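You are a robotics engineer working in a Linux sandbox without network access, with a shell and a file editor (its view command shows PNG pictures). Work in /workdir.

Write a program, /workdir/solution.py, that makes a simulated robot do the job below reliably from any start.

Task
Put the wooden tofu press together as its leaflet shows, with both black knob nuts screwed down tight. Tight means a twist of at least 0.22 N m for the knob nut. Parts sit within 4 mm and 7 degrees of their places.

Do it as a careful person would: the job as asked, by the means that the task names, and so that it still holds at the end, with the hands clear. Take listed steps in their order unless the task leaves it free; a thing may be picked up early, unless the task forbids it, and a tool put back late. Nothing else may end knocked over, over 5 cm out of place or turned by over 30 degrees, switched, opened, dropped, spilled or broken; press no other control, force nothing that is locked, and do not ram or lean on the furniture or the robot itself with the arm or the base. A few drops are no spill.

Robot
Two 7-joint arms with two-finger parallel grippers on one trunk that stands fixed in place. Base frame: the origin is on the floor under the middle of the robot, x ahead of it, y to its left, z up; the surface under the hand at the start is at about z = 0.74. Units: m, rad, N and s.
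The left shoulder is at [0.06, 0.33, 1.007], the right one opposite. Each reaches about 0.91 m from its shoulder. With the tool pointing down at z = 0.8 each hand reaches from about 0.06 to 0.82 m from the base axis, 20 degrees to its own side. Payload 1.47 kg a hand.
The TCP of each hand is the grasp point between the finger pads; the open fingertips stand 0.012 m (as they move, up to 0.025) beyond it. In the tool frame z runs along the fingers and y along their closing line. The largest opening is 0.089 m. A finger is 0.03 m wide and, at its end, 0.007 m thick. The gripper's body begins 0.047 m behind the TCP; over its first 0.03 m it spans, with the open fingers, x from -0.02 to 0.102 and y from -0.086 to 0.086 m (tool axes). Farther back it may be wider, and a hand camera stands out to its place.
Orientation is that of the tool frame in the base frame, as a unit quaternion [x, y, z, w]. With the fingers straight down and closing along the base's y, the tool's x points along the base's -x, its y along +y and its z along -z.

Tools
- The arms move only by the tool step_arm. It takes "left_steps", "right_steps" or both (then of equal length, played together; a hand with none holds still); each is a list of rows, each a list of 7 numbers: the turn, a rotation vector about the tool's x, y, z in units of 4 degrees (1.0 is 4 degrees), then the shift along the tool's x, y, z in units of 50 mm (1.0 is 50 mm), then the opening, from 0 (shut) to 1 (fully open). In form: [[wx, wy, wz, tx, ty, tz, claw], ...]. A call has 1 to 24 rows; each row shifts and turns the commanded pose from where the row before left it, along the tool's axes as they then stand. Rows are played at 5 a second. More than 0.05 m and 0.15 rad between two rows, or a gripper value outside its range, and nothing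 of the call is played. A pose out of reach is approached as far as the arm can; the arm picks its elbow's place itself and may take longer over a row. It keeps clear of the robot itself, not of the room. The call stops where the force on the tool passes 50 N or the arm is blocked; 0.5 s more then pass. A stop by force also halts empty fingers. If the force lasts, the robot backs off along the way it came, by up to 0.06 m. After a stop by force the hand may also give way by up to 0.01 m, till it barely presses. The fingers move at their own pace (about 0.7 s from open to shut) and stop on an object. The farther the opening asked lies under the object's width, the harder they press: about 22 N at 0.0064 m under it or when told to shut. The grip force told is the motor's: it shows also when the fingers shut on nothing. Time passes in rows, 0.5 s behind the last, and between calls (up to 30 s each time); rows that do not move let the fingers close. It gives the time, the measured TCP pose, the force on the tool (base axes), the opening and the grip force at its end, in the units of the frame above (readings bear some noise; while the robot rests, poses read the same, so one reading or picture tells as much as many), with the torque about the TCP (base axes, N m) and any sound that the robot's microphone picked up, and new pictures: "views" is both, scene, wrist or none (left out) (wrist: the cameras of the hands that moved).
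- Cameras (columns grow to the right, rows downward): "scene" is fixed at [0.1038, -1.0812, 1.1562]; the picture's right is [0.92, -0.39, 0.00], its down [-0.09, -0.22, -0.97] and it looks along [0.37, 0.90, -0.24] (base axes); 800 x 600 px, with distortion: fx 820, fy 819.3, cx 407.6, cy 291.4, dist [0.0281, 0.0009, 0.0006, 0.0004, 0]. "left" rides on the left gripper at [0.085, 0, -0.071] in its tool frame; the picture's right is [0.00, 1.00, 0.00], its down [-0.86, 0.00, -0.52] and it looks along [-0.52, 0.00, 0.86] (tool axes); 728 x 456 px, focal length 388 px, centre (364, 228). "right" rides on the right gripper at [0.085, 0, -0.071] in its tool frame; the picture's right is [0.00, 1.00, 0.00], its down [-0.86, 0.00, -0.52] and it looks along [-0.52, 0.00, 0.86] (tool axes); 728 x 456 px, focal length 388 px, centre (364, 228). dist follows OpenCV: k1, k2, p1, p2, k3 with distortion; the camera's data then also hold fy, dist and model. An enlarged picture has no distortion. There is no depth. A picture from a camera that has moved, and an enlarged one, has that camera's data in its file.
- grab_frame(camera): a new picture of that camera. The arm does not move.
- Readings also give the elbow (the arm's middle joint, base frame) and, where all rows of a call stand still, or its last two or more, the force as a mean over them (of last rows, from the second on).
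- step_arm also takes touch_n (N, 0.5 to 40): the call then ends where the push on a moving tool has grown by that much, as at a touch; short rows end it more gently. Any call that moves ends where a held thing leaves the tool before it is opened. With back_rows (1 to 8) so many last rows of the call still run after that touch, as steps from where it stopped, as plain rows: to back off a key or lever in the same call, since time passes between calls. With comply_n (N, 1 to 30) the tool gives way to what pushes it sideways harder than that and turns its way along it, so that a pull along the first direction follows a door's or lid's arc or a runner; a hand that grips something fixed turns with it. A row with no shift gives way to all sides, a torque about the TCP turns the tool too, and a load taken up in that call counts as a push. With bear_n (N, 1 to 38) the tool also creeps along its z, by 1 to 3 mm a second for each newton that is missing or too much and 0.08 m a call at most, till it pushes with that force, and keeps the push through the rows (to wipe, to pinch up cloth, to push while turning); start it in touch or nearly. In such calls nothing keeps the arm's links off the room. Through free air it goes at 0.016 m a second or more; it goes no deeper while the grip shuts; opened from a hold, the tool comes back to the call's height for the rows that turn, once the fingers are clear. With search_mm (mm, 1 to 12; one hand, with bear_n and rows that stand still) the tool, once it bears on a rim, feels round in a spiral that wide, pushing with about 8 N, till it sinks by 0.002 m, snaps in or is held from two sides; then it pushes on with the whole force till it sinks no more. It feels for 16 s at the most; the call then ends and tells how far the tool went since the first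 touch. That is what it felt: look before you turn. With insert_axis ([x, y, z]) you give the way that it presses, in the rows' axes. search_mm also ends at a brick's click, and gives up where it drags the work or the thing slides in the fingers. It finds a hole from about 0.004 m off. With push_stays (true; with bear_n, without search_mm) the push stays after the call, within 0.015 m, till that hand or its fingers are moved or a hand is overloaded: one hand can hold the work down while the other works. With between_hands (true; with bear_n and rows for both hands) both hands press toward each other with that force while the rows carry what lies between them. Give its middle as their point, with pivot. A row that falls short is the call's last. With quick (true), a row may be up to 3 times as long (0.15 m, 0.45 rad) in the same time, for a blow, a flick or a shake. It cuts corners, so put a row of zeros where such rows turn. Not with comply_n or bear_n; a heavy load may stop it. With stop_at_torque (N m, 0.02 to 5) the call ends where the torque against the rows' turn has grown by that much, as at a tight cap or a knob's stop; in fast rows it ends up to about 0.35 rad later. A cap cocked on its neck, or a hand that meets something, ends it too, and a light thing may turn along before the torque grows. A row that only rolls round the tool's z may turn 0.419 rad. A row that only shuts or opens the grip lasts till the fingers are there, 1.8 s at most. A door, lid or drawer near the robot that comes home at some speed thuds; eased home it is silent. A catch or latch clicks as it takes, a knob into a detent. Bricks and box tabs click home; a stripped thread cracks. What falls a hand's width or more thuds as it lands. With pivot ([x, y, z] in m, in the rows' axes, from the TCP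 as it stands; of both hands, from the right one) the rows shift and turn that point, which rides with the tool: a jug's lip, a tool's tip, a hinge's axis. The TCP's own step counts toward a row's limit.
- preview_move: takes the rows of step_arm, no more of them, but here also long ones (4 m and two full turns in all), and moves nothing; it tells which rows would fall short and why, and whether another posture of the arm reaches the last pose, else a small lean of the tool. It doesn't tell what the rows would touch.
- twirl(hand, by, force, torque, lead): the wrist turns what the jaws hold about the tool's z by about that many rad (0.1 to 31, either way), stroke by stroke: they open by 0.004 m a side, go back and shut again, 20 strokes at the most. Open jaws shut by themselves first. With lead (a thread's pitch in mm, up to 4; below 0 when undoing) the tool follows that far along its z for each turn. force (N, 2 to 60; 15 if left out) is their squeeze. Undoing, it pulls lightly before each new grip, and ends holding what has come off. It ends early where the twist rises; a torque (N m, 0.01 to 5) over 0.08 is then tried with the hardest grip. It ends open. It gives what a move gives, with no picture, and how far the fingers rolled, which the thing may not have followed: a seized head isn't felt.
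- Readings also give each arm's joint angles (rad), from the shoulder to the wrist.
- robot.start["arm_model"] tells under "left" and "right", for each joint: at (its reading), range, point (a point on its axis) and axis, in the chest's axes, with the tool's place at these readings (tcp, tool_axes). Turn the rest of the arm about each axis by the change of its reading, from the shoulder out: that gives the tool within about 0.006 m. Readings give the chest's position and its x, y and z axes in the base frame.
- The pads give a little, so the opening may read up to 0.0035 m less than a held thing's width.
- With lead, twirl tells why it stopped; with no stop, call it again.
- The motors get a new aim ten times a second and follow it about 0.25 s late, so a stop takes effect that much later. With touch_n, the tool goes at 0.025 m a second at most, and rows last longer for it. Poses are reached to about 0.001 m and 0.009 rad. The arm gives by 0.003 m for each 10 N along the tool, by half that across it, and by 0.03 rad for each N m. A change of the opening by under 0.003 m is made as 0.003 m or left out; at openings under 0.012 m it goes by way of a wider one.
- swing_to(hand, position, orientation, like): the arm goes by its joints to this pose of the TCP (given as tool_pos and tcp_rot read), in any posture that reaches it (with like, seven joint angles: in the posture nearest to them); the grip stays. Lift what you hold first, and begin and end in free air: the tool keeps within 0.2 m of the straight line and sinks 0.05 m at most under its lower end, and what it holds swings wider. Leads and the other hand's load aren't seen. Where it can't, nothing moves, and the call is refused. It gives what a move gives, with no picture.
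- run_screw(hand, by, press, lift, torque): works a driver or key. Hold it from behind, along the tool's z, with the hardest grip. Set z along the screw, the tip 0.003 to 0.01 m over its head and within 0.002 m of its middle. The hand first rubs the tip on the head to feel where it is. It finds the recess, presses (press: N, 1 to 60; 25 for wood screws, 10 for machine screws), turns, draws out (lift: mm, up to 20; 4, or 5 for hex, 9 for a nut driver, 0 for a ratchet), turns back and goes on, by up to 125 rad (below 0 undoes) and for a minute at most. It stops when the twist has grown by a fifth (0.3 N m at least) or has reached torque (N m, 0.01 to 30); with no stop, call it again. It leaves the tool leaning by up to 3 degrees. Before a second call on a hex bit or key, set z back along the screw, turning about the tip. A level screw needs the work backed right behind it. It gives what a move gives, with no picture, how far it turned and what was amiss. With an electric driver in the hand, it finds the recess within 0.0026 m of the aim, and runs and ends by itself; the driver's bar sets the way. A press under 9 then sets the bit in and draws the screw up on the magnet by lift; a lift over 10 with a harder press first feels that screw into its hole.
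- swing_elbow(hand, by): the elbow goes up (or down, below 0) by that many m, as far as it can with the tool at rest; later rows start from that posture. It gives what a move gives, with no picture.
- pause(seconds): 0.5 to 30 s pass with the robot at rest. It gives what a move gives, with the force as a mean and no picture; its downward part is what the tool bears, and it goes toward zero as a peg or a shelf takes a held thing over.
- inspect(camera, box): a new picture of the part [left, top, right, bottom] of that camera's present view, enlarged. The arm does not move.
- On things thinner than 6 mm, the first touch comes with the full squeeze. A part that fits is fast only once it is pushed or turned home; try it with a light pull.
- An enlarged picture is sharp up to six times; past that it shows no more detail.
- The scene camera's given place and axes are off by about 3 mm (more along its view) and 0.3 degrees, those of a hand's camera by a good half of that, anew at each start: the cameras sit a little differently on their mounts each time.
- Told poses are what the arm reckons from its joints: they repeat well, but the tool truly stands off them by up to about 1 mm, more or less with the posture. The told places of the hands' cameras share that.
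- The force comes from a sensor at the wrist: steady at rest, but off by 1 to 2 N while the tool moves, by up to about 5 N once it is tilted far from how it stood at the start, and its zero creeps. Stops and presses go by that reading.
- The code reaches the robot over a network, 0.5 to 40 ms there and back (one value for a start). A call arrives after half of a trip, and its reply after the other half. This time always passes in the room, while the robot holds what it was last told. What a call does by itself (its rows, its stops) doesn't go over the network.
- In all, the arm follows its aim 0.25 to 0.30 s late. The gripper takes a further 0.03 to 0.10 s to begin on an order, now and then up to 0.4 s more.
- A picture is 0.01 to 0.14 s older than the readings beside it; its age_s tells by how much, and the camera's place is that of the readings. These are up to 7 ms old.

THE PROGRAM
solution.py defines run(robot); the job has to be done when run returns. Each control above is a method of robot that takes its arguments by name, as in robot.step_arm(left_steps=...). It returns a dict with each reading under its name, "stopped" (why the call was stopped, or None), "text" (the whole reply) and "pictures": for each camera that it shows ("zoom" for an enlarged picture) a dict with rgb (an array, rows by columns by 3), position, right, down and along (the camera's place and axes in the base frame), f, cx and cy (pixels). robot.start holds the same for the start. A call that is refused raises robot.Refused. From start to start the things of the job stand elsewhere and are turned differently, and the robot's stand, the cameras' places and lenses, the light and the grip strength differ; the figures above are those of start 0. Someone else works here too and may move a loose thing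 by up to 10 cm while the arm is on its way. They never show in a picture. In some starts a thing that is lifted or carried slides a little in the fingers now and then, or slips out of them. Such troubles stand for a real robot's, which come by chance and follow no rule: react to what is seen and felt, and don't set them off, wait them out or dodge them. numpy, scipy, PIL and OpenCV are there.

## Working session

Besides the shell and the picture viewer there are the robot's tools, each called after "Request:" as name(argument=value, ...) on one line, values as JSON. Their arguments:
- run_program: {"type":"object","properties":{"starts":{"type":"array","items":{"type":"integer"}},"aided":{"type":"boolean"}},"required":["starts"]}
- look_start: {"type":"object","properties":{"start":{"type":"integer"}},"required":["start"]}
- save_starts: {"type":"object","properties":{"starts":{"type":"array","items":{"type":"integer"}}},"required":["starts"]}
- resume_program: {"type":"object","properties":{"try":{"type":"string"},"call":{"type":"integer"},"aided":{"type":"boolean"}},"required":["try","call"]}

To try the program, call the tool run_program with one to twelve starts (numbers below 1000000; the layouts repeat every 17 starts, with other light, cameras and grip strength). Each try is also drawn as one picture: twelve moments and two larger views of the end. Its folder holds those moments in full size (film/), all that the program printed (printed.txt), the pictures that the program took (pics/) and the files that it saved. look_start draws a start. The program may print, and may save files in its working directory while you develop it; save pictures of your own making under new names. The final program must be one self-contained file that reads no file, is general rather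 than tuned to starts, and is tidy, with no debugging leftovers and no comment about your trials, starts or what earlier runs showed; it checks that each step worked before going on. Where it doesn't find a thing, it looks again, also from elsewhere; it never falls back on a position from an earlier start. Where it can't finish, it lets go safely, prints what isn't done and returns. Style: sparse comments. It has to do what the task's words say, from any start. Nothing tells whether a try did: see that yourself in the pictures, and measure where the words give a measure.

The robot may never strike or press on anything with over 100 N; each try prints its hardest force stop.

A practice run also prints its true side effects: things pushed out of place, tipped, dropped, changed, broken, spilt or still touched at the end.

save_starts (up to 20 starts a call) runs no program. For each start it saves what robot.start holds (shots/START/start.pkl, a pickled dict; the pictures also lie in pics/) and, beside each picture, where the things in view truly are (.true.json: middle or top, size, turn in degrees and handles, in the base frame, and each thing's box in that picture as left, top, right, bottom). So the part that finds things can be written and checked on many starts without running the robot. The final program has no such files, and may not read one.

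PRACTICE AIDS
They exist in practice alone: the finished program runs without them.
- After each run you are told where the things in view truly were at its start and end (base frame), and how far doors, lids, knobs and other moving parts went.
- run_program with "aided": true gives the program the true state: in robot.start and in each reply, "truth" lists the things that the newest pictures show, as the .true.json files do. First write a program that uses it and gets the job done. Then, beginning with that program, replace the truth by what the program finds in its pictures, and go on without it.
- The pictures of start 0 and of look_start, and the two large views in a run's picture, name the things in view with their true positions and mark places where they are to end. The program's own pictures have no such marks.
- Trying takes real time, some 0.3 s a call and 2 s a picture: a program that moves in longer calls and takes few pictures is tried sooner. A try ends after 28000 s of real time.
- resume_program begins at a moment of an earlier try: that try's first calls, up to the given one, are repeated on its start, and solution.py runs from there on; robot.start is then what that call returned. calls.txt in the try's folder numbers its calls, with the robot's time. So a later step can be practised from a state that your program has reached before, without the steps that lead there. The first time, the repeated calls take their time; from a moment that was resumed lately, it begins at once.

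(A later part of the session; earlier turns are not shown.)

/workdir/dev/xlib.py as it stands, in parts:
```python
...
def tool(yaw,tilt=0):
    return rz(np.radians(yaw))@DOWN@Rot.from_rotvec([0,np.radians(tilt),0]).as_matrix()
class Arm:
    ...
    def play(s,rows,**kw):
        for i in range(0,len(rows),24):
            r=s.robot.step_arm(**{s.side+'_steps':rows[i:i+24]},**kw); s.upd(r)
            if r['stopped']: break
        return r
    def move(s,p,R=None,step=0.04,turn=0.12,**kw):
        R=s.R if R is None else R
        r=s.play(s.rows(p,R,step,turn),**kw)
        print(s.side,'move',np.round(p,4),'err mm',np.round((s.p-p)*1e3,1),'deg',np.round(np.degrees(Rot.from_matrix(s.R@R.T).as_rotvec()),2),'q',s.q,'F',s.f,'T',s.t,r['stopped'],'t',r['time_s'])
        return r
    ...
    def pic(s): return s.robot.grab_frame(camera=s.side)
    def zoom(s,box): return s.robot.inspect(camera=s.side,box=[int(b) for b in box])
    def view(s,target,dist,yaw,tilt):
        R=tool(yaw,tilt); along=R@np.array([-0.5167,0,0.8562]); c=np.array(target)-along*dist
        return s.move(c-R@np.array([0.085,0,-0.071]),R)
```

View /workdir/dev/m.png

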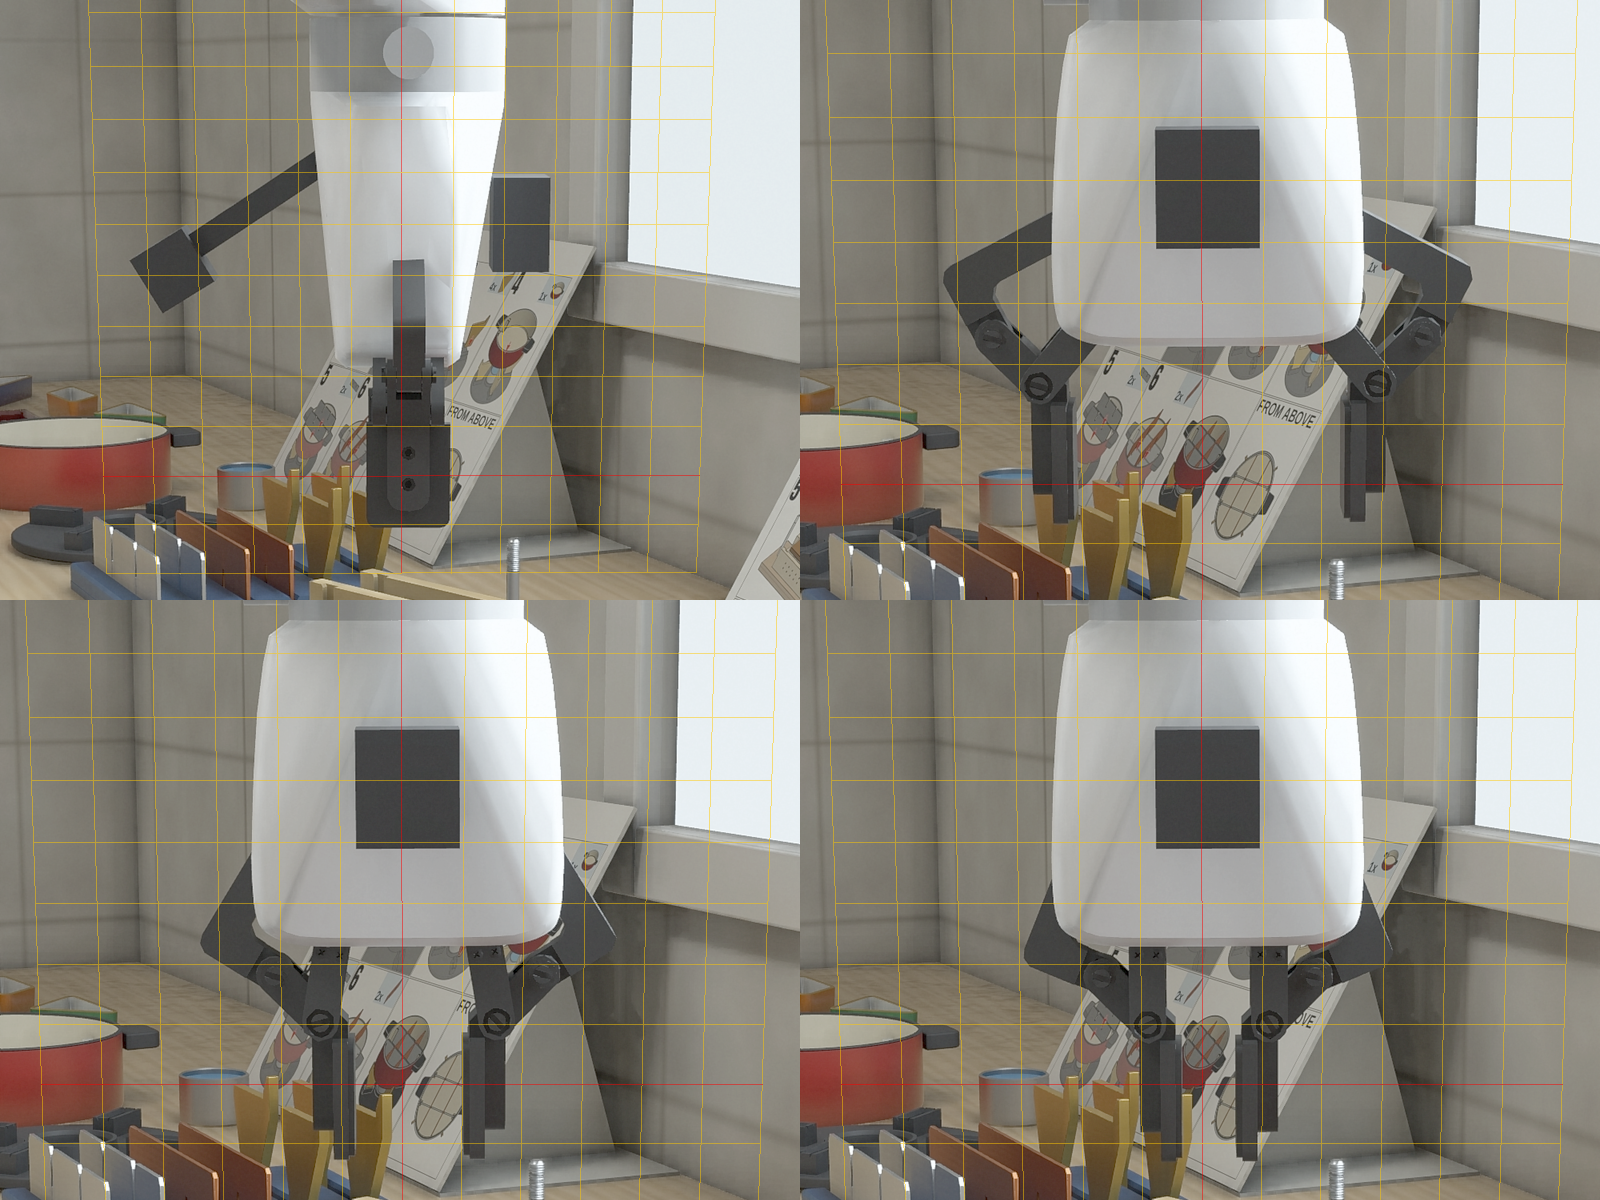

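View /workdir/dev/m2.png

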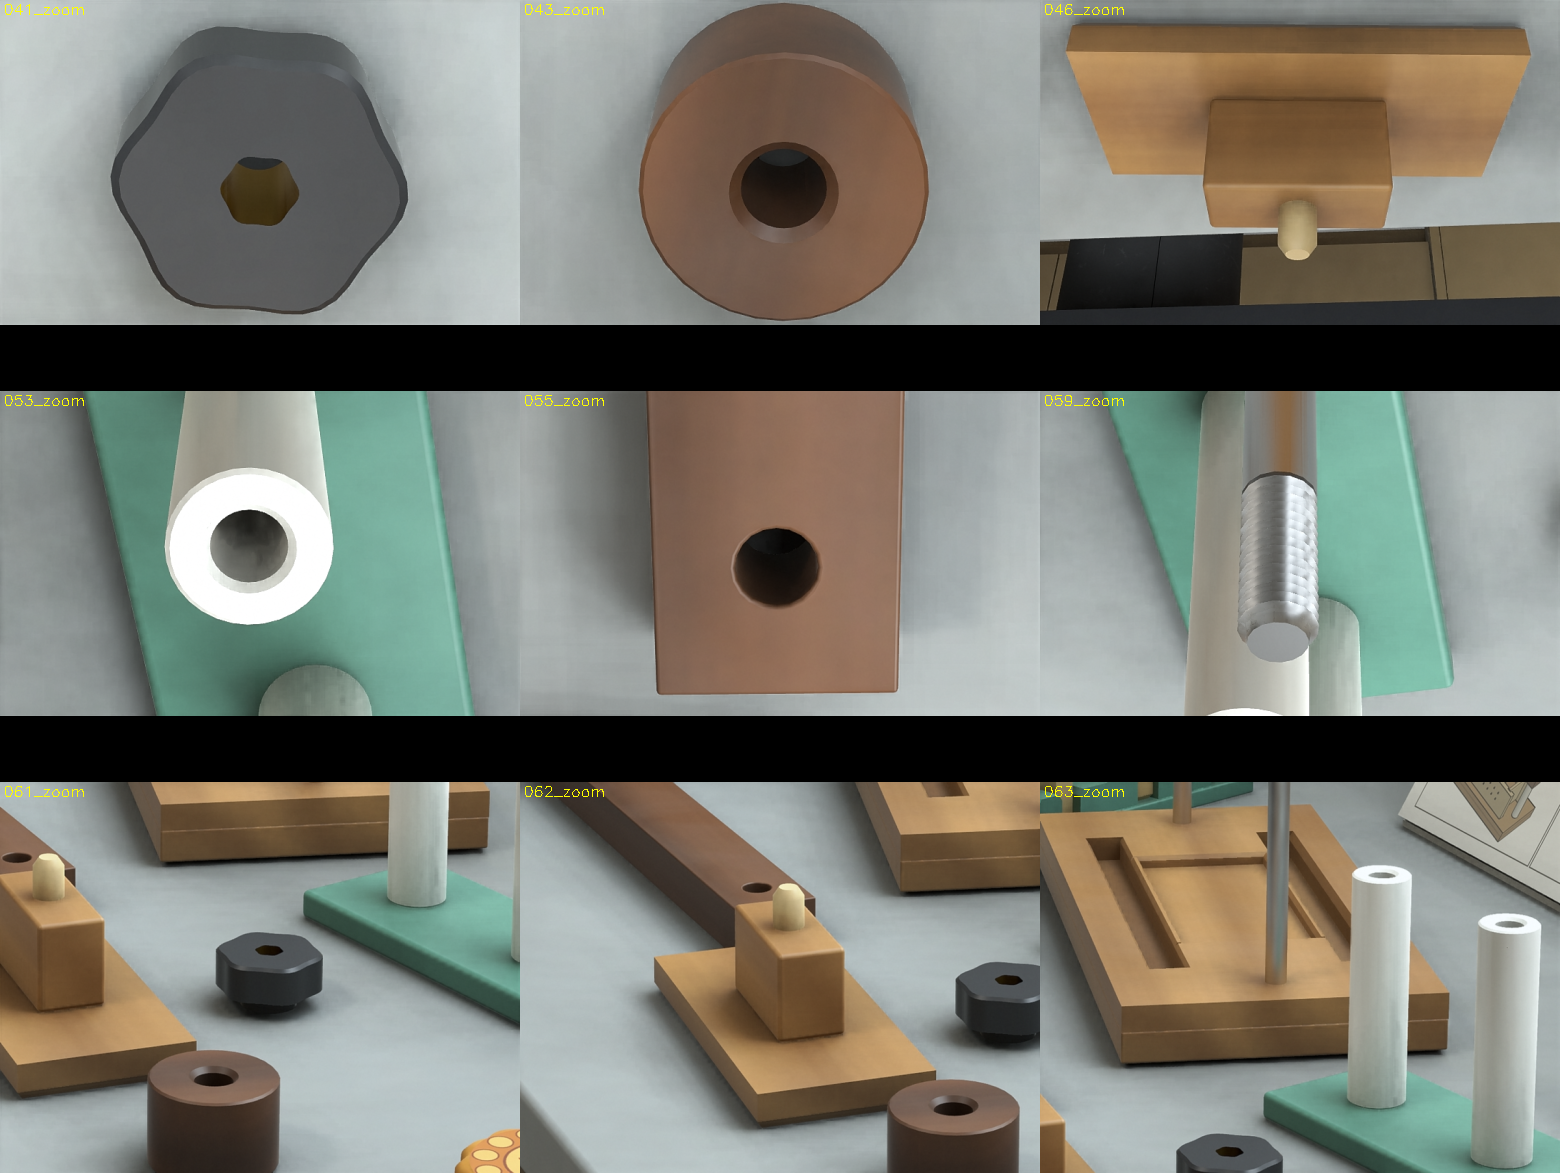

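```bash
cd /workdir; cat > dev/meas.py <<'EOF'
import cv2, json, numpy as np
from scipy.signal import find_peaks
def load(f):
    c={k:(np.array(v) if isinstance(v,list) else v) for k,v in json.load(open(f+'.json')).items()}; c['rgb']=cv2.imread(f+'.png')[:,:,::-1].astype(np.float32); return c
def proj(c,P):
    d=np.array(P)-c['position']; z=d@c['along']; return np.stack([c['cx']+c['f']*(d@c['right'])/z,c['cy']+c['f']*(d@c['down'])/z],-1)
def prof(f,o,yaw,z,axis,rng,at,w=1):
    c=load(f); a=np.radians(yaw); ex=np.array([np.cos(a),np.sin(a),0]); ey=np.array([-np.sin(a),np.cos(a),0])
    if axis=='y': ex,ey=ey,ex
    s=np.arange(rng[0],rng[1],0.05); t=np.linspace(at-w,at+w,9)
    P=np.array([*o,0.74+z/1e3])+s[:,None,None]*ex/1e3+t[None,:,None]*ey/1e3
    u=proj(c,P).astype(np.float32); v=cv2.remap(c['rgb'],u[...,0],u[...,1],cv2.INTER_CUBIC).mean(1)
    g=np.linalg.norm(np.gradient(cv2.GaussianBlur(v,(1,0),0,sigmaY=2.0),axis=0),axis=1)*10
    pk,_=find_peaks(g,height=7,prominence=5); print(f[-8:],axis,'z',z,'at',at,' '.join(f'{s[i]:.2f}({g[i]:.0f})' for i in pk))
A='runs/003_start0/pics/'; B='runs/004_start0/pics/'
if __name__=='__main__':
    prof(A+'019_zoom',(.653,.032),-106,23,'x',(-130,130),36); prof(A+'019_zoom',(.653,.032),-106,23,'x',(-130,130),-10); prof(A+'019_zoom',(.653,.032),-106,23,'y',(-70,70),0,5); prof(A+'019_zoom',(.653,.032),-106,23,'y',(-70,70),70,5)
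    prof(A+'019_zoom',(.653,.032),-106,23,'x',(-130,130),0,.5)
    print('drain'); prof(A+'029_zoom',(.516,.245),66,18,'x',(-60,60),0,3); prof(A+'029_zoom',(.516,.245),66,18,'y',(-45,45),0,2); prof(A+'029_zoom',(.516,.245),66,18,'y',(-45,45),8.3,1)
    print('side'); prof(A+'026_zoom',(.676,.3),-70,70,'x',(-90,90),-4,.5);prof(A+'026_zoom',(.676,.3),-70,70,'y',(-12,12),0,3);prof(A+'026_zoom',(.676,.3),-70,70,'y',(-12,12),65,2)
    print('end'); prof(A+'026_zoom',(.647,.237),-70,60,'x',(-40,40),0,.5);prof(A+'026_zoom',(.647,.237),-70,60,'y',(-12,12),0,3)
    print('lid'); 
    for z in (10,40,54): prof(A+'012_zoom',(.472,-.18),-95,z,'x',(-65,65),0,.5);prof(A+'012_zoom',(.472,-.18),-95,z,'y',(-35,35),0,.5)
    print('nut'); prof(B+'041_zoom',(.541,-.197),-5,18,'y',(-20,20),0,.3); prof(B+'041_zoom',(.541,-.197),-5,18,'x',(-25,25),0,.3)
    print('block'); prof(B+'043_zoom',(.476,-.294),0,26,'y',(-22,22),0,.3)
    print('sleeve'); prof(B+'053_zoom',(.618,-.157),0,91,'x',(-13,13),0,.3)
    print('bar'); prof(B+'055_zoom',(.498,.018),-90,18,'y',(-18,18),105,.3); prof(B+'055_zoom',(.498,.018),-90,18,'x',(90,130),0,.3)
EOF
python3 dev/meas.py; python3 - <<'EOF'
import cv2
A='/workdir/runs/003_start0/pics/'
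a=cv2.imread(A+'019_zoom.png'); b=cv2.imread(A+'022_zoom.png'); c=cv2.imread('/workdir/runs/002_start0/pics/007_zoom.png'); d=cv2.imread(A+'029_zoom.png')
import numpy as np
f=lambda im,x,y,w,h: cv2.resize(im[y:y+h,x:x+w],(600,450),interpolation=cv2.INTER_CUBIC)
o=np.vstack([np.hstack([f(a,140,250,160,120),f(b,60,270,160,120)]),np.hstack([f(c,260,130,260,195),f(d,60,80,200,150)])])
cv2.imwrite('/workdir/dev/m.png',(255*(o/255.)**0.7).astype(np.uint8))
EOF
```

```text
019_zoom x z 23 at 36 -129.55(10) -129.05(9) -123.60(69) -123.05(25) -84.95(61) -84.40(273) -83.85(71) -82.50(30) -10.10(10) 36.80(8) 83.55(22) 84.95(47) 85.70(221) 86.40(57) 91.15(8) 124.45(21) 124.95(58) 125.45(22)
019_zoom x z 23 at -10 -124.30(28) -123.75(108) -123.20(27) -104.95(7) -88.80(7) -56.80(47) -56.30(175) -55.80(45) -55.15(14) -54.70(91) -54.20(164) -53.75(38) 29.30(8) 37.10(9) 48.95(9) 53.10(15) 54.20(9) 54.80(43) 55.30(173) 55.85(64) 56.85(65) 57.35(244) 57.85(57) 93.70(8) 95.25(8) 96.75(8) 98.55(9) 105.50(8) 106.60(11) 108.10(8) 112.45(8) 124.95(43)
019_zoom y z 23 at 0 -68.95(9) -66.35(14) -65.60(39) -64.45(11) -64.05(33) -63.60(34) -62.55(61) -62.05(217) -61.55(32) -47.05(28) -46.45(87) -45.70(24) -45.10(16) -43.70(13) -42.55(8) -42.10(9) -40.45(7) -38.80(9) -38.05(13) -37.10(15) -36.15(16) -34.40(60) -33.80(25) -33.15(16) -32.70(32) -32.20(104) -31.70(30) -31.05(91) -30.55(319) -30.05(94) -29.75(29) -29.30(132) -28.75(58) -27.60(10) -27.10(9) -25.90(10) -25.05(7) -24.20(11) 17.25(14) 18.05(10) 19.25(22) 20.40(14) 20.85(35) 21.40(179) 21.95(58) 22.30(26) 22.80(87) 23.35(29) 24.15(72) 24.70(276) 25.25(87) 25.60(29) 26.10(119) 26.70(31) 28.50(11) 30.60(12) 32.20(14) 33.60(10) 34.20(30) 34.75(147) 35.30(44) 37.05(8) 37.60(24) 38.15(89) 38.70(29) 39.15(8) 41.00(35) 41.80(123) 42.65(39) 57.50(55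) 58.10(33) 59.05(8)
019_zoom y z 23 at 70 -69.55(10) -68.45(12) -67.00(10) -66.30(27) -65.85(49) -63.85(10) -62.45(78) -62.00(273) -61.50(81) -47.00(55) -46.50(178) -46.05(51) -45.15(17) -43.30(12) -42.05(8) -37.95(10) -37.00(13) -35.90(16) -35.20(8) -34.65(67) -33.70(11) -32.65(23) -32.15(110) -31.55(43) -30.55(195) -30.00(62) 26.15(82) 26.75(25) 28.55(10) 29.50(7) 30.60(16) 32.30(14) 32.85(9) 33.50(12) 34.20(43) 34.80(165) 35.35(51) 37.15(9) 37.60(19) 38.20(83) 38.75(25) 41.05(66) 41.60(216) 42.20(35) 57.35(33) 58.15(21) 59.40(7)
019_zoom x z 23 at 0 -129.25(9) -127.35(9) -125.75(8) -124.35(19) -123.80(63) -112.40(9) -111.45(49) -110.35(15) -108.75(8) -107.25(10) -102.65(9) -101.40(23) -100.65(70) -99.90(18) -97.80(10) -93.95(10) -92.90(9) -69.45(9) -67.65(7) -57.00(29) -56.35(97) -55.55(29) -54.90(90) -54.30(115) -53.50(16) -49.50(13) -48.95(8) -39.80(7) -27.70(10) -12.65(9) 9.55(8) 13.80(7) 17.75(9) 19.90(7) 20.45(9) 35.45(8) 44.20(7) 48.75(7) 49.40(9) 51.80(15) 53.10(18) 54.25(10) 55.45(145) 55.95(90) 56.65(35) 57.50(197) 58.10(63) 62.55(8) 63.35(7) 72.70(9) 73.45(7) 75.95(9) 95.95(7) 99.15(12) 100.45(8) 101.35(12) 101.90(83) 102.80(10) 111.70(13) 112.75(88) 113.65(21) 119.35(10) 124.95(46) 127.70(8)
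drain
029_zoom x z 18 at 0 -55.65(23) -55.30(203) -54.70(164) -54.35(21) -46.05(38) -45.70(271) -45.35(31) -44.40(33) -43.85(18) -43.50(141) -43.20(12) -41.95(12) -39.20(24) -38.85(164) -38.15(229) -37.80(28) -29.50(38) -29.15(261) -28.80(30) -27.75(20) -27.40(108) -27.05(10) -26.25(18) -24.80(9) -22.75(21) -22.45(164) -21.95(21) -21.60(229) -21.25(29) -12.95(38) -12.60(282) -12.25(37) -11.35(104) -10.30(13) -5.95(150) -5.65(27) -5.40(33) -5.10(213) -4.65(20) 3.55(31) 3.95(227) 4.30(32) 4.55(32) 4.85(186) 5.15(22) 6.70(9) 9.20(9) 10.20(151) 10.55(28) 11.15(27) 11.50(263) 11.85(40) 20.10(32) 20.50(256) 20.85(20) 21.30(163) 21.65(16) 23.40(7) 25.35(8) 25.95(20) 26.30(173) 26.80(40) 27.70(22) 28.05(240) 28.40(33) 36.65(39) 37.00(268) 37.70(184) 38.05(24) 39.05(8) 41.35(11) 42.00(18) 42.35(183) 42.70(28) 43.30(47) 44.20(16) 44.55(201) 44.95(23) 53.20(25) 53.55(200) 54.10(155) 54.45(19) 56.80(9) 59.65(7)
029_zoom y z 18 at 0 -24.70(8) -24.40(9) -23.95(31) -23.55(137) -22.95(13) 26.90(65) 27.20(334) 27.50(56) 34.45(20) 34.70(17) 35.55(10) 37.35(10) 39.90(21) 41.20(13) 43.35(10) 44.20(10)
029_zoom y z 18 at 8.3 -23.60(9) -20.40(15) -19.70(20) -19.30(124) -17.75(7) -16.95(8) 9.75(8) 15.55(7) 29.65(38) 30.00(221) 30.45(23) 34.60(15) 35.50(10) 39.40(16) 39.90(17) 41.05(15) 44.15(12)
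side
026_zoom x z 70 at -4 -89.30(9) -86.80(9) -86.30(8) -84.50(188) -84.10(53) -81.10(7) -75.00(9) -72.20(12) -71.65(41) -71.00(16) -70.00(30) -69.35(9) -69.05(22) -68.65(11) -64.15(15) -60.25(7) -58.75(20) -58.40(28) -57.60(154) -57.25(37) -55.95(7) -52.50(9) -48.25(7) -47.55(8) -45.65(7) -45.20(8) -43.35(10) -38.40(9) -27.90(7) -22.60(7) -10.55(8) -10.10(7) 2.15(7) 3.30(10) 11.30(9) 14.25(8) 23.05(8) 24.50(7) 25.85(9) 26.25(9) 30.30(9) 35.55(7) 35.95(7) 39.30(8) 43.05(9) 47.10(8) 53.80(10) 56.65(8) 57.30(89) 57.65(20) 57.95(24) 58.50(9) 59.70(8) 60.15(13) 60.50(35) 62.45(8) 62.80(8) 68.85(10) 69.40(7) 69.95(11) 70.50(8) 71.25(44) 71.70(11) 78.50(9) 83.65(28) 84.15(134) 84.60(35) 85.65(8) 86.80(12)
026_zoom y z 70 at 0 -11.80(91) -11.45(24) -8.60(21) -8.05(269) -7.65(68) 3.45(72) 3.85(272) 4.45(39) 10.50(7)
026_zoom y z 70 at 65 -11.45(14) -10.80(20) -10.00(10) -8.30(9) -7.25(17) -5.60(14) -4.80(59) -4.30(263) -3.75(51) 3.20(50) 3.75(196) 4.25(41) 11.40(7)
end
026_zoom x z 60 at 0 -36.30(27) -35.95(106) -35.60(12) -35.30(20) -34.00(20) -33.40(80) -33.05(31) -32.65(9) -32.30(73) -31.95(320) -31.60(76) -30.85(10) -28.80(9) -23.40(8) -18.35(7) -9.05(10) -5.95(8) -1.40(7) -0.50(10) 22.85(7) 25.80(8) 26.60(7) 31.55(13) 32.00(105) 32.30(50) 32.60(138) 32.95(44) 34.35(7) 36.35(9)
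026_zoom y z 60 at 0 -11.50(9) -10.40(59) -10.05(226) -9.65(48) -8.70(28) -8.35(114) -7.60(43) -6.90(26) -6.15(97) -5.75(30) -5.30(15) -4.75(148) -4.35(34) 2.25(27) 2.80(126) 3.35(40) 3.80(85)
lid
012_zoom x z 10 at 0 -60.50(9) -58.40(10) -57.25(79) -25.70(13) -25.35(64) -6.70(10) -5.80(16) -5.05(12) -4.45(23) -4.05(111) -3.05(21) -1.60(96) 5.35(56) 6.55(13) 7.75(148) 8.10(25) 8.90(8) 28.95(55) 61.05(44)
012_zoom y z 10 at 0 -33.00(8) -31.75(9) -30.10(59) -14.05(16) -13.70(116) -13.40(38) -13.10(35) -12.35(9) -12.10(12) -11.40(7) -10.15(11) -8.30(7) -7.35(17) -6.90(95) -6.35(11) -4.35(141) -3.60(10) 3.55(11) 4.10(21) 4.60(181) 5.00(32) 8.05(10) 9.85(52) 10.65(34) 11.30(137) 12.00(15) 13.45(8) 15.25(8) 18.30(8) 27.50(48) 28.35(7) 29.25(13) 30.75(10)
012_zoom x z 40 at 0 -64.80(11) -64.15(15) -56.60(7) -53.50(9) -51.60(12) -50.55(86) -28.55(8) -22.70(11) -22.35(63) -5.85(9) -5.05(17) -4.40(14) -3.85(20) -3.45(104) -2.60(22) -1.35(84) 4.80(48) 5.80(17) 6.90(134) 7.25(20) 7.90(9) 25.70(55) 54.05(48) 60.15(9)
012_zoom y z 40 at 0 -33.80(10) -31.85(10) -29.40(9) -28.25(10) -26.80(66) -19.05(7) -12.60(14) -12.30(122) -12.05(39) -11.75(36) -11.10(8) -10.85(11) -10.30(9) -9.15(11) -6.65(15) -6.20(93) -5.75(9) -4.00(134) -3.20(10) 3.00(11) 3.40(12) 3.90(178) 4.25(27) 4.90(7) 6.95(11) 8.55(56) 9.25(36) 9.80(139) 10.45(15) 11.70(9) 13.30(9) 16.00(9) 24.15(53) 25.70(13) 27.00(11)
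012_zoom x z 54 at 0 -63.55(11) -62.80(11) -60.85(12) -60.20(16) -53.10(8) -50.20(10) -48.40(13) -47.40(88) -26.80(8) -21.30(10) -20.95(61) -4.70(17) -4.10(14) -3.60(19) -3.15(105) -2.40(22) -1.20(77) 4.55(44) 5.50(19) 6.45(125) 6.85(17) 7.50(9) 24.15(54) 50.80(50) 56.50(9)
012_zoom y z 54 at 0 -31.80(10) -30.00(10) -27.70(10) -26.65(10) -25.25(69) -17.95(8) -11.95(14) -11.65(123) -11.40(39) -11.10(37) -10.30(11) -9.75(10) -8.65(12) -6.35(15) -5.90(92) -3.85(131) -2.85(8) 1.00(8) 2.70(11) 3.05(8) 3.55(178) 3.90(23) 6.45(11) 7.95(58) 8.60(37) 9.15(138) 9.70(15) 10.90(9) 12.40(10) 14.90(9) 17.60(7) 22.60(55) 24.05(13) 25.30(11) 34.65(10)
nut
041_zoom y z 18 at 0 -19.55(10) -18.10(330) -17.30(84) -5.55(143) -4.25(9) -3.95(16) -3.25(8) 2.20(11) 2.65(18) 3.00(22) 3.45(156) 15.15(96) 16.10(279) 17.40(14) 18.40(8) 19.45(8)
041_zoom x z 18 at 0 -16.90(518) -16.60(22) -15.70(10) -15.15(16) -14.80(270) -14.35(100) -3.75(180) 3.15(66) 4.70(149) 16.55(18) 19.80(137) 20.60(20) 21.45(28) 22.35(13) 23.40(530)
block
043_zoom y z 26 at 0 -21.40(9) -19.85(213) -19.25(72) -8.05(123) -6.50(105) -3.75(10) 4.70(85) 6.25(117) 17.50(86) 18.05(199) 18.90(12) 21.70(7)
sleeve
053_zoom x z 91 at 0 -11.65(326) -11.05(156) -6.25(338) -3.55(24) -0.65(10) 2.05(35) 2.95(272) 4.00(139) 8.35(354)
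bar
055_zoom y z 18 at 105 -16.10(11) -15.50(69) -15.25(102) -14.75(12) -6.05(100) -5.70(186) 2.65(16) 4.20(47) 4.60(140) 5.25(8) 13.95(88) 14.20(127) 14.45(187) 15.50(11) 16.05(10) 16.75(9) 17.45(9)
055_zoom x z 18 at 0 99.55(289) 102.75(18) 109.60(100) 121.15(50) 121.45(280) 123.80(9) 124.50(567)
```

View /workdir/dev/m.png

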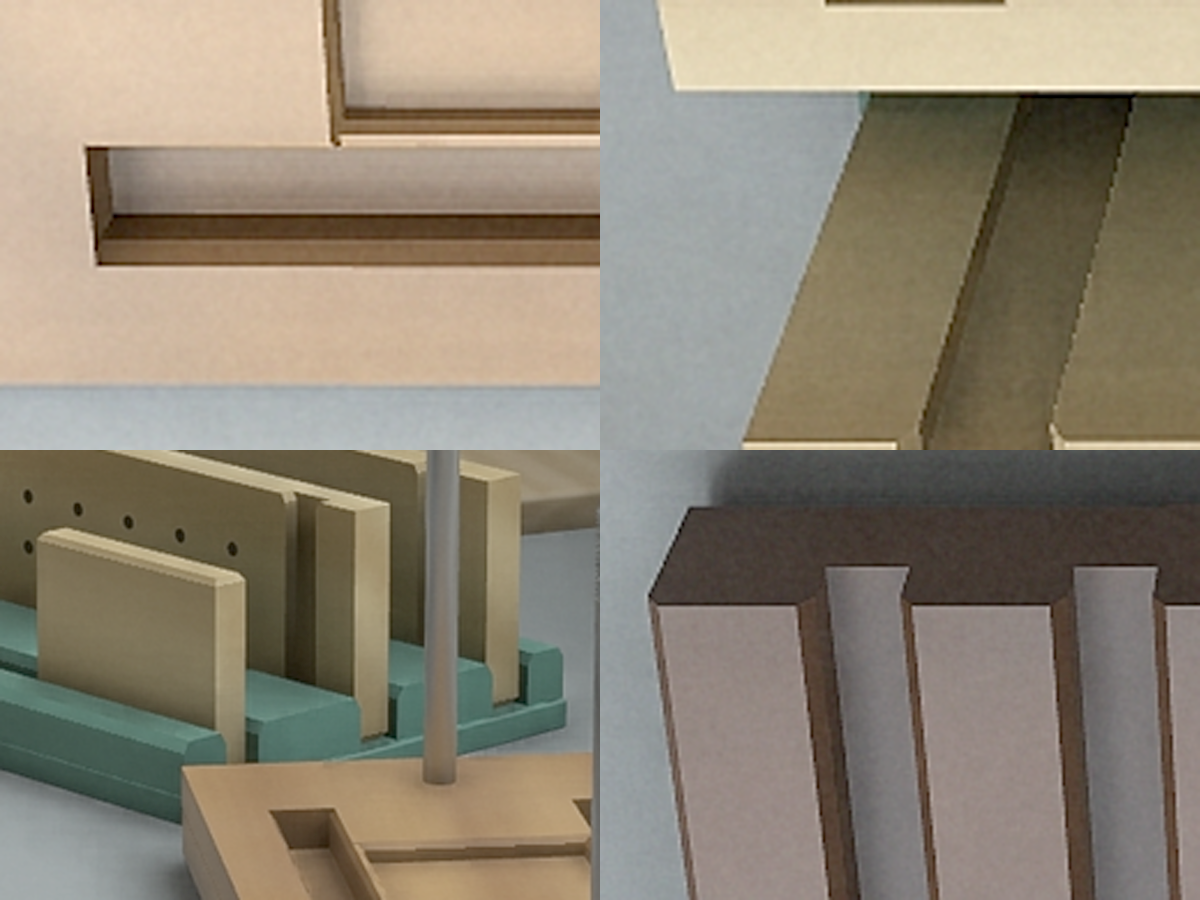

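```bash
cd /workdir; cat > dev/mount.py <<'EOF'
import pickle, numpy as np
from scipy.spatial.transform import Rotation as Rot
np.set_printoptions(precision=2,suppress=True,linewidth=200)
for s in range(0,17,2):
    st=pickle.load(open(f'shots/{s}/start.pkl','rb')); o=[]
    for h in ('left','right'):
        R=Rot.from_quat(st[h+'_tcp_rot']).as_matrix(); p=np.array(st[h+'_tool_pos']); c=st['pictures'][h]
        Rc=np.stack([c['right'],c['down'],c['along']],1)
        N=np.array([[0,1,0],[-.8562,0,-.5167],[-.5167,0,.8562]]).T
        am=st['arm_model'][h]; Rch=np.array(st['chest axes']).T
        o+=[R.T@(c['position']-p)*1e3,np.degrees(Rot.from_matrix(R.T@Rc@N.T).as_rotvec()),c['f'],c['cx'],c['cy'],(Rch@am['tcp']+st['chest position']-p)*1e3]
    print(s,*o, [k for k in c if k not in('rgb','position','right','down','along','f','cx','cy')])
EOF
python3 dev/mount.py; python3 - <<'EOF'
import json,numpy as np
for f in ('008_right','011_right','014_right','017_right','021_right'):
    print(json.load(open('/workdir/runs/004_start0/pics/'+f+'.json')))
EOF
cat runs/004_start0/calls.txt | head -12 | cut -c1-200
```

```text
0 [ 85.2    1.17 -71.6 ] [0.01 0.   0.05] 388.4 364.0 228.0 [ 0.03  0.17 -0.1 ] [ 85.64  -0.64 -70.03] [-0.02 -0.09  0.01] 388.4 364.0 228.0 [-0.02 -0.23  0.1 ] ['age_s']
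2 [ 84.51  -0.24 -71.64] [-0.1   0.07 -0.03] 388.4 364.0 228.0 [-0.05 -0.12 -0.1 ] [ 85.3   0.6 -70.1] [-0.   -0.02 -0.06] 388.4 364.0 228.0 [-0.01 -0.14 -0.1 ] ['age_s']
4 [ 85.74   0.37 -71.13] [ 0.14 -0.06  0.  ] 388.4 364.0 228.0 [-0.16 -0.23  0.  ] [ 85.06  -0.8  -70.47] [0.14 0.05 0.  ] 388.4 364.0 228.0 [-0.03 -0.43  0.2 ] ['age_s']
6 [ 86.   -0.3 -71.5] [ 0.08 -0.12  0.02] 388.4 364.0 228.0 [ 0.13 -0.33 -0.1 ] [ 84.5   -0.63 -69.8 ] [ 0.11 -0.12  0.02] 388.4 364.0 228.0 [ 0.36 -0.12  0.  ] ['age_s']
8 [ 84.8  -0.7 -71.5] [-0.05 -0.07 -0.03] 388.4 364.0 228.0 [0.13 0.27 0.  ] [ 84.74   0.3  -70.13] [-0.05 -0.08 -0.05] 388.4 364.0 228.0 [ 0.12  0.39 -0.1 ] ['age_s']
10 [ 84.66  -0.22 -71.57] [-0.05 -0.12  0.03] 388.4 364.0 228.0 [-0.09 -0.04 -0.  ] [ 85.4    0.57 -70.3 ] [ 0.01 -0.15  0.09] 388.4 364.0 228.0 [-0.02 -0.03  0.1 ] ['age_s']
12 [ 84.5    0.67 -71.9 ] [ 0.01 -0.    0.06] 388.4 364.0 228.0 [-0.07 -0.13  0.2 ] [ 86.06  -0.3  -70.17] [ 0.05  0.06 -0.04] 388.4 364.0 228.0 [-0.23 -0.13  0.1 ] ['age_s']
14 [ 84.4   0.  -71.7] [ 0.   -0.05 -0.11] 388.4 364.0 228.0 [-0.01  0.28  0.  ] [ 85.2    1.07 -69.8 ] [ 0.03 -0.03 -0.02] 388.4 364.0 228.0 [ 0.12  0.04 -0.2 ] ['age_s']
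16 [ 84.3  -0.1 -72.1] [ 0.08 -0.13 -0.12] 388.4 364.0 228.0 [ 0.15 -0.02  0.2 ] [ 85.7   0.7 -69.9] [ 0.06 -0.09 -0.09] 388.4 364.0 228.0 [-0.02  0.36 -0.1 ] ['age_s']
{'position': [0.4826, -0.1722, 1.0703], 'right': [0.9213, -0.3889, 0.0028], 'down': [-0.3345, -0.7888, 0.5157], 'along': [-0.1984, -0.476, -0.8567], 'f': 388.4, 'cx': 364.0, 'cy': 228.0, 'age_s': 0.034}
{'position': [0.4825, -0.1722, 1.0702], 'right': [0.9213, -0.3888, 0.0028], 'down': [-0.3344, -0.7888, 0.5158], 'along': [-0.1984, -0.476, -0.8567], 'f': 388.4, 'cx': 364.0, 'cy': 228.0, 'age_s': 0.031}
{'position': [0.4825, -0.1722, 1.0702], 'right': [0.9213, -0.3888, 0.0028], 'down': [-0.3344, -0.7888, 0.5158], 'along': [-0.1984, -0.4761, -0.8567], 'f': 388.4, 'cx': 364.0, 'cy': 228.0, 'age_s': 0.028}
{'position': [0.4825, -0.1722, 1.0702], 'right': [0.9213, -0.3888, 0.0028], 'down': [-0.3344, -0.7888, 0.5158], 'along': [-0.1984, -0.4761, -0.8567], 'f': 388.4, 'cx': 364.0, 'cy': 228.0, 'age_s': 0.025}
{'position': [0.4825, -0.1722, 1.0702], 'right': [0.9213, -0.3888, 0.0027], 'down': [-0.3344, -0.7888, 0.5158], 'along': [-0.1984, -0.476, -0.8567], 'f': 388.4, 'cx': 364.0, 'cy': 228.0, 'age_s': 0.021}
1 2.2 s step_arm
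2 3.6 s step_arm
3 3.6 s inspect
4 7.0 s step_arm
5 7.7 s step_arm
6 7.8 s inspect
7 7.8 s grab_frame
8 9.0 s step_arm
9 9.0 s inspect
10 9.1 s grab_frame
11 10.1 s step_arm
12 10.1 s inspect
```

```bash
cd /workdir; cat dev/xlib.py > solution.py; cat >> solution.py <<'EOF'
import pickle
def run(robot):
    L=Arm(robot,'left'); R=Arm(robot,'right'); log=[]
    T={}
    for t in robot.start['truth']: T.setdefault(t['name'],[]).append(t)
    def rec(A,name,P=None,w=None):
        A.play([[0,0,0,0,0,0,A.claw]])
        if P is None: r=A.pic(); c=r['pictures'][A.side]
        else:
            d=A.R.T@(np.array(P)-A.p)-[0.085,0,-0.071]; z=d@[-.5167,0,.8562]; u=364+388.4*d[1]/z; v=228+388.4*(d@[-.8562,0,-.5167])/z; hw=max(61,388.4*w/z/2); hh=hw*456/728
            r=A.zoom([max(0,u-hw),max(0,v-hh),min(728,u+hw),min(456,v+hh)]); c=r['pictures']['zoom']
        print(name,[k for k in r if k!='pictures'][:6],np.round(A.R.T@(c['position']-A.p)*1e3,2))
        log.append(dict(name=name,side=A.side,p=A.p,R=A.R,q=A.q,gap=A.gap,pic=c))
    def tour(A,name,P,dist,poses,w,h=0.98):
        for yaw,tilt in poses:
            A.view(P,dist,yaw,tilt); rec(A,name,P,w)
    b=np.array(T['tofu press base'][0]['centre']); b[2]=0.76
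    R.move([0.3,-0.45,1.1],tool(-40))
    tour(L,'base',b,0.3,[(0,0),(45,0),(90,0),(135,0),(180,0),(225,0),(270,0)],0.34)
    L.move([0.45,0.3,1.0],tool(180))
    s=np.array(T['grooved side board'][0]['centre'])
    tour(L,'side',s,0.27,[(180,0),(135,0),(90,0),(45,0),(10,0)],0.28)
    s=np.array(T['ribbed drain board'][0]['centre'])
    tour(L,'drain',s,0.22,[(30,0),(90,0),(150,0),(210,0)],0.17)
    L.move([0.45,0.3,1.0],tool(210))
    s=np.array(T['cross bar'][0]['centre'])
    tour(L,'bar',s,0.28,[(180,0),(90,0),(45,0),(0,0)],0.3)
    L.move([0.3,0.45,1.1],tool(40))
    R.move([0.45,-0.2,1.0],tool(0))
    tour(R,'base',b,0.3,[(0,0),(-45,0),(-90,0),(-135,0),(-180,0),(-225,0),(-270,0)],0.34)
    R.move([0.45,-0.2,1.0],tool(-270))
    for name,key,w,ys in (('lid','pressing lid',.17,(-270,-180,-90,-10)),('block','round pressing block',.08,(-10,-130,-250)),('nut','knob nut',.08,(-250,-130,-10)),('sleeve','stop sleeve',.16,(-10,-100,-190))):
        s=min((np.array(t['centre']) for t in T[key]),key=lambda p:np.hypot(p[0]-.5,p[1]+.2))
        R.move([R.p[0],R.p[1],0.97])
        tour(R,name,s,0.25,[(y,0) for y in ys],w)
    pickle.dump((log,robot.start['truth']),open('log.pkl','wb'))
EOF
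```

```text
(no output)
```

Request:
run_program(starts=[13], aided=true)

```text
start 13: the program ran to its end; ended at 140 s after 131 calls; force stops 0; side effects: none; picture: runs/005_start13/film.png
truly, at the start (base frame, m): tofu press base middle [0.596, 0.055, 0.811], turned -101.0 degrees; ribbed drain board middle [0.472, 0.346, 0.749], turned 167.0 degrees; grooved side board middle [0.65, 0.306, 0.779], turned -101.0 degrees; end board middle [0.593, 0.266, 0.774], turned -101.0 degrees; grooved side board middle [0.697, 0.296, 0.779], turned -101.0 degrees; end board middle [0.613, 0.364, 0.774], turned -101.0 degrees; pressing lid middle [0.47, -0.187, 0.767], turned -152.0 degrees; round pressing block middle [0.873, -0.106, 0.753], turned -142.0 degrees; stop sleeve middle [0.627, -0.17, 0.79], turned 98.0 degrees; stop sleeve middle [0.636, -0.234, 0.79], turned 98.0 degrees; cross bar middle [0.473, 0.07, 0.749], turned -91.0 degrees; knob nut middle [0.476, -0.095, 0.749], turned -176.0 degrees; knob nut middle [0.432, -0.341, 0.749], turned 70.0 degrees; baked mooncake middle [0.527, -0.395, 0.761], turned -100.0 degrees; green peg stand middle [0.631, -0.202, 0.755], turned -82.0 degrees; green drying rack middle [0.65, 0.306, 0.751], turned -101.0 degrees
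truly, at the end (base frame, m): tofu press base middle [0.596, 0.055, 0.811], turned -101.0 degrees; ribbed drain board middle [0.472, 0.346, 0.749], turned 167.0 degrees; grooved side board middle [0.65, 0.306, 0.779], turned -101.0 degrees; end board middle [0.593, 0.266, 0.774], turned -101.0 degrees; grooved side board middle [0.697, 0.296, 0.779], turned -101.0 degrees; end board middle [0.613, 0.364, 0.774], turned -101.0 degrees; pressing lid middle [0.47, -0.187, 0.767], turned -152.0 degrees; round pressing block middle [0.873, -0.106, 0.753], turned -142.0 degrees; stop sleeve middle [0.627, -0.17, 0.79], turned 98.0 degrees; stop sleeve middle [0.636, -0.234, 0.79], turned 98.0 degrees; cross bar middle [0.473, 0.07, 0.749], turned -91.0 degrees; knob nut middle [0.476, -0.095, 0.749], turned -176.0 degrees; knob nut middle [0.432, -0.341, 0.749], turned 70.0 degrees; green peg stand middle [0.631, -0.202, 0.755], turned -82.0 degrees; green tea mooncake middle [0.617, -0.395, 0.761], turned -75.0 degrees; cooling board middle [0.572, -0.395, 0.745], turned -90.0 degrees
truly, parts that move: red gift box left front ear turns from 90 (shut) to 0 (open) degrees: -0 at the start, -0 to -0 on the way, -0 at the end; red gift box left inner wall turns from 90 (shut) to 0 (open) degrees: 0 at the start, 0 to 0 on the way, 0 at the end
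ight move [ 0.8881 -0.1475  0.896 ] err mm [-155.    30.6   15.2] deg [-3.000e-02  1.900e-01 -1.194e+02] q [ 0.436  1.185 -0.654  0.415  0.602  1.62  -2.789] F [-0.1  0.   0.4] T [-0.02 -0.02  0.  ] None t 117.1
block ['stopped', 'text', '5.97 times; it has an f, cx and cy of its own', 'truth'] [ 84.41  -0.55 -70.03]
right move [ 0.7332 -0.1169  0.97  ] err mm [ -1.6  -0.8 -49.8] deg [ 0.1  -0.12 -0.  ] q [ 0.417  1.194 -0.651  0.365  0.602  1.649 -2.779] F [ 0.7 -0.1  0.2] T [0.   0.1  0.01] None t 118.8
right move [ 0.4911 -0.1365  0.892 ] err mm [109.    7.6  13.1] deg [  0.07   0.1  -54.46] q [-0.524  1.566  1.941  1.576 -1.56   1.941 -3.058] F [-0.4  0.1  0.2] T [-0.02 -0.05  0.01] None t 121.8
nut ['stopped', 'text', '5.07 times; it has an f, cx and cy of its own', 'truth'] [ 84.99  -1.05 -70.25]
right move [ 0.5044 -0.0612  0.892 ] err mm [ 95.5 -67.3  13. ] deg [-1.6000e-01 -7.0000e-02 -1.7446e+02] q [-0.524  1.564  1.939  1.574 -1.56   1.941 -3.058] F [0.  0.  0.2] T [-0.01  0.    0.  ] None t 124.2
nut ['stopped', 'text', '5.07 times; it has an f, cx and cy of its own', 'truth'] [ 84.99  -1.05 -70.25]
right move [ 0.4325 -0.0873  0.892 ] err mm [ 0.  -1.7 -0.1] deg [ 0.11 -0.01  0.24] q [-0.667  1.641  1.957  2.135 -1.421  1.93  -1.489] F [ 0.4  0.  -0.1] T [-0.02  0.05  0.  ] None t 127.6
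nut ['stopped', 'text', '5.85 times; it has an f, cx and cy of its own', 'truth'] [ 84.7   -0.31 -70.12]
right move [ 0.4326 -0.0888  0.97  ] err mm [0.1 0.5 1. ] deg [ 0.1  -0.12  0.11] q [-0.597  1.518  2.098  2.    -1.281  2.016 -1.489] F [0.2 0.3 0. ] T [-0.05  0.03  0.02] None t 129.5
right move [ 0.5835 -0.1623  0.9331] err mm [-0.2  0.  -0.9] deg [-0.11  0.01  0.02] q [-0.623  1.539  1.986  1.658 -1.499  1.983 -1.911] F [0.3 0.4 0.1] T [-0.06  0.01  0.01] None t 131.0
sleeve ['stopped', 'text', '2.90 times; it has an f, cx and cy of its own', 'truth'] [ 84.53  -0.28 -70.18]
right move [ 0.6347 -0.1265  0.9331] err mm [ 0.1 -0.7  0. ] deg [0.12 0.4  0.02] q [-0.428  1.457  1.911  1.351 -1.522  1.93  -0.442] F [0.  0.1 0.4] T [-0.03 -0.01  0.01] None t 135.2
sleeve ['stopped', 'text', '2.92 times; it has an f, cx and cy of its own', 'truth'] [ 84.98   0.4  -70.24]
right move [ 0.6705 -0.1777  0.9331] err mm [-0.6  0.6  0.2] deg [-0.24 -0.09 -0.21] q [-0.454  1.442  1.897  1.243 -1.553  1.923  0.991] F [0.4 0.3 0.6] T [-0.05  0.05  0.01] None t 139.4
sleeve ['stopped', 'text', '2.92 times; it has an f, cx and cy of its own', 'truth'] [ 85.75   0.1  -70.28]
```

```bash
cd /workdir; ls runs/005_start13 | tr '\n' ' '; python3 - <<'EOF'
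import pickle,numpy as np
np.set_printoptions(precision=2,suppress=True,linewidth=200)
log,tr=pickle.load(open('/workdir/runs/005_start13/log.pkl','rb'))
for e in log[:11]+log[20:28]:
    c=e['pic']; d=c['position']-(e['p']+e['R']@[.085,0,-.071])
    print(e['side'],e['name'],'tool',e['R'].T@d*1e3,'world',d*1e3,e['q'])
EOF
```

```text
calls.txt film film.png log.pkl pics printed.txt solution.py left base tool [ 0.7  -0.03 -0.7 ] world [-0.7  -0.03  0.7 ] [ 0.7   0.26 -0.19  1.78  0.05  1.1  -2.64]
left base tool [ 0.77  0.52 -0.6 ] world [-0.91 -0.18  0.6 ] [ 0.78  0.41 -0.24  1.57  0.1   1.18 -1.83]
left base tool [ 0.2   0.66 -0.3 ] world [-0.66 -0.2   0.3 ] [ 0.82  0.64 -0.37  1.24  0.23  1.3  -1.12]
left base tool [ 0.2   0.68 -0.64] world [-0.34 -0.62  0.64] [ 0.74  0.81 -0.46  0.98  0.34  1.42 -0.42]
left base tool [-0.46  0.24 -0.33] world [-0.46 -0.24  0.33] [ 0.75  0.83 -0.61  1.01  0.45  1.42  0.23]
left base tool [-0.3  -0.25 -0.54] world [-0.39 -0.04  0.54] [ 0.9   0.71 -0.81  1.3   0.5   1.33  0.89]
left base tool [-0.   -0.48 -0.62] world [-0.48  0.    0.62] [ 1.16  0.59 -1.03  1.6   0.53  1.26  1.59]
left side tool [-0.7  0.5 -0.6] world [-0.7 -0.5  0.6] [ 2.63 -0.87 -2.16  1.17 -0.7   1.44  0.37]
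left side tool [-0.41  0.3  -0.57] world [-0.5   0.07  0.57] [ 2.58 -0.88 -2.03  1.27 -0.77  1.44 -0.29]
left side tool [ 0.51  0.42 -0.56] world [-0.42 -0.5   0.56] [ 2.43 -0.87 -1.85  1.47 -0.83  1.42 -0.98]
left side tool [ 0.58  0.45 -0.52] world [-0.73 -0.1   0.52] [ 2.23 -0.91 -1.66  1.66 -0.92  1.44 -1.67]
right base tool [-0.36 -0.22  0.77] world [ 0.36 -0.22 -0.77] [ 1.36  0.68 -0.96  1.44  0.56  1.32 -2.77]
right base tool [-0.28  0.03  0.84] world [ 0.22 -0.18 -0.84] [ 1.25  0.89 -0.98  1.1   0.71  1.47 -1.95]
right base tool [-0.32  0.25  0.71] world [ 0.28 -0.31 -0.71] [ 0.87  1.17 -0.89  0.4   0.8   1.71 -1.09]
right base tool [-0.39  0.48  0.78] world [ 0.48 -0.38 -0.78] [ 0.85  1.17 -0.86  0.38  0.78  1.71 -1.03]
right base tool [0.13 0.44 0.83] world [ 0.46 -0.06 -0.83] [ 0.79  1.14 -0.67  0.4   0.6   1.67 -0.59]
right base tool [0.76 0.1  0.86] world [ 0.47 -0.61 -0.86] [ 0.92  0.97 -0.92  0.89  0.72  1.54  1.04]
right base tool [ 0.5  -0.26  0.98] world [ 0.26 -0.5  -0.98] [ 1.21  0.82 -1.1   1.32  0.72  1.41  1.72]
right lid tool [ 0.4  -0.52  0.66] world [ 0.52 -0.4  -0.66] [ 1.95  0.45 -1.8   2.29  0.51  1.02  1.41]
```

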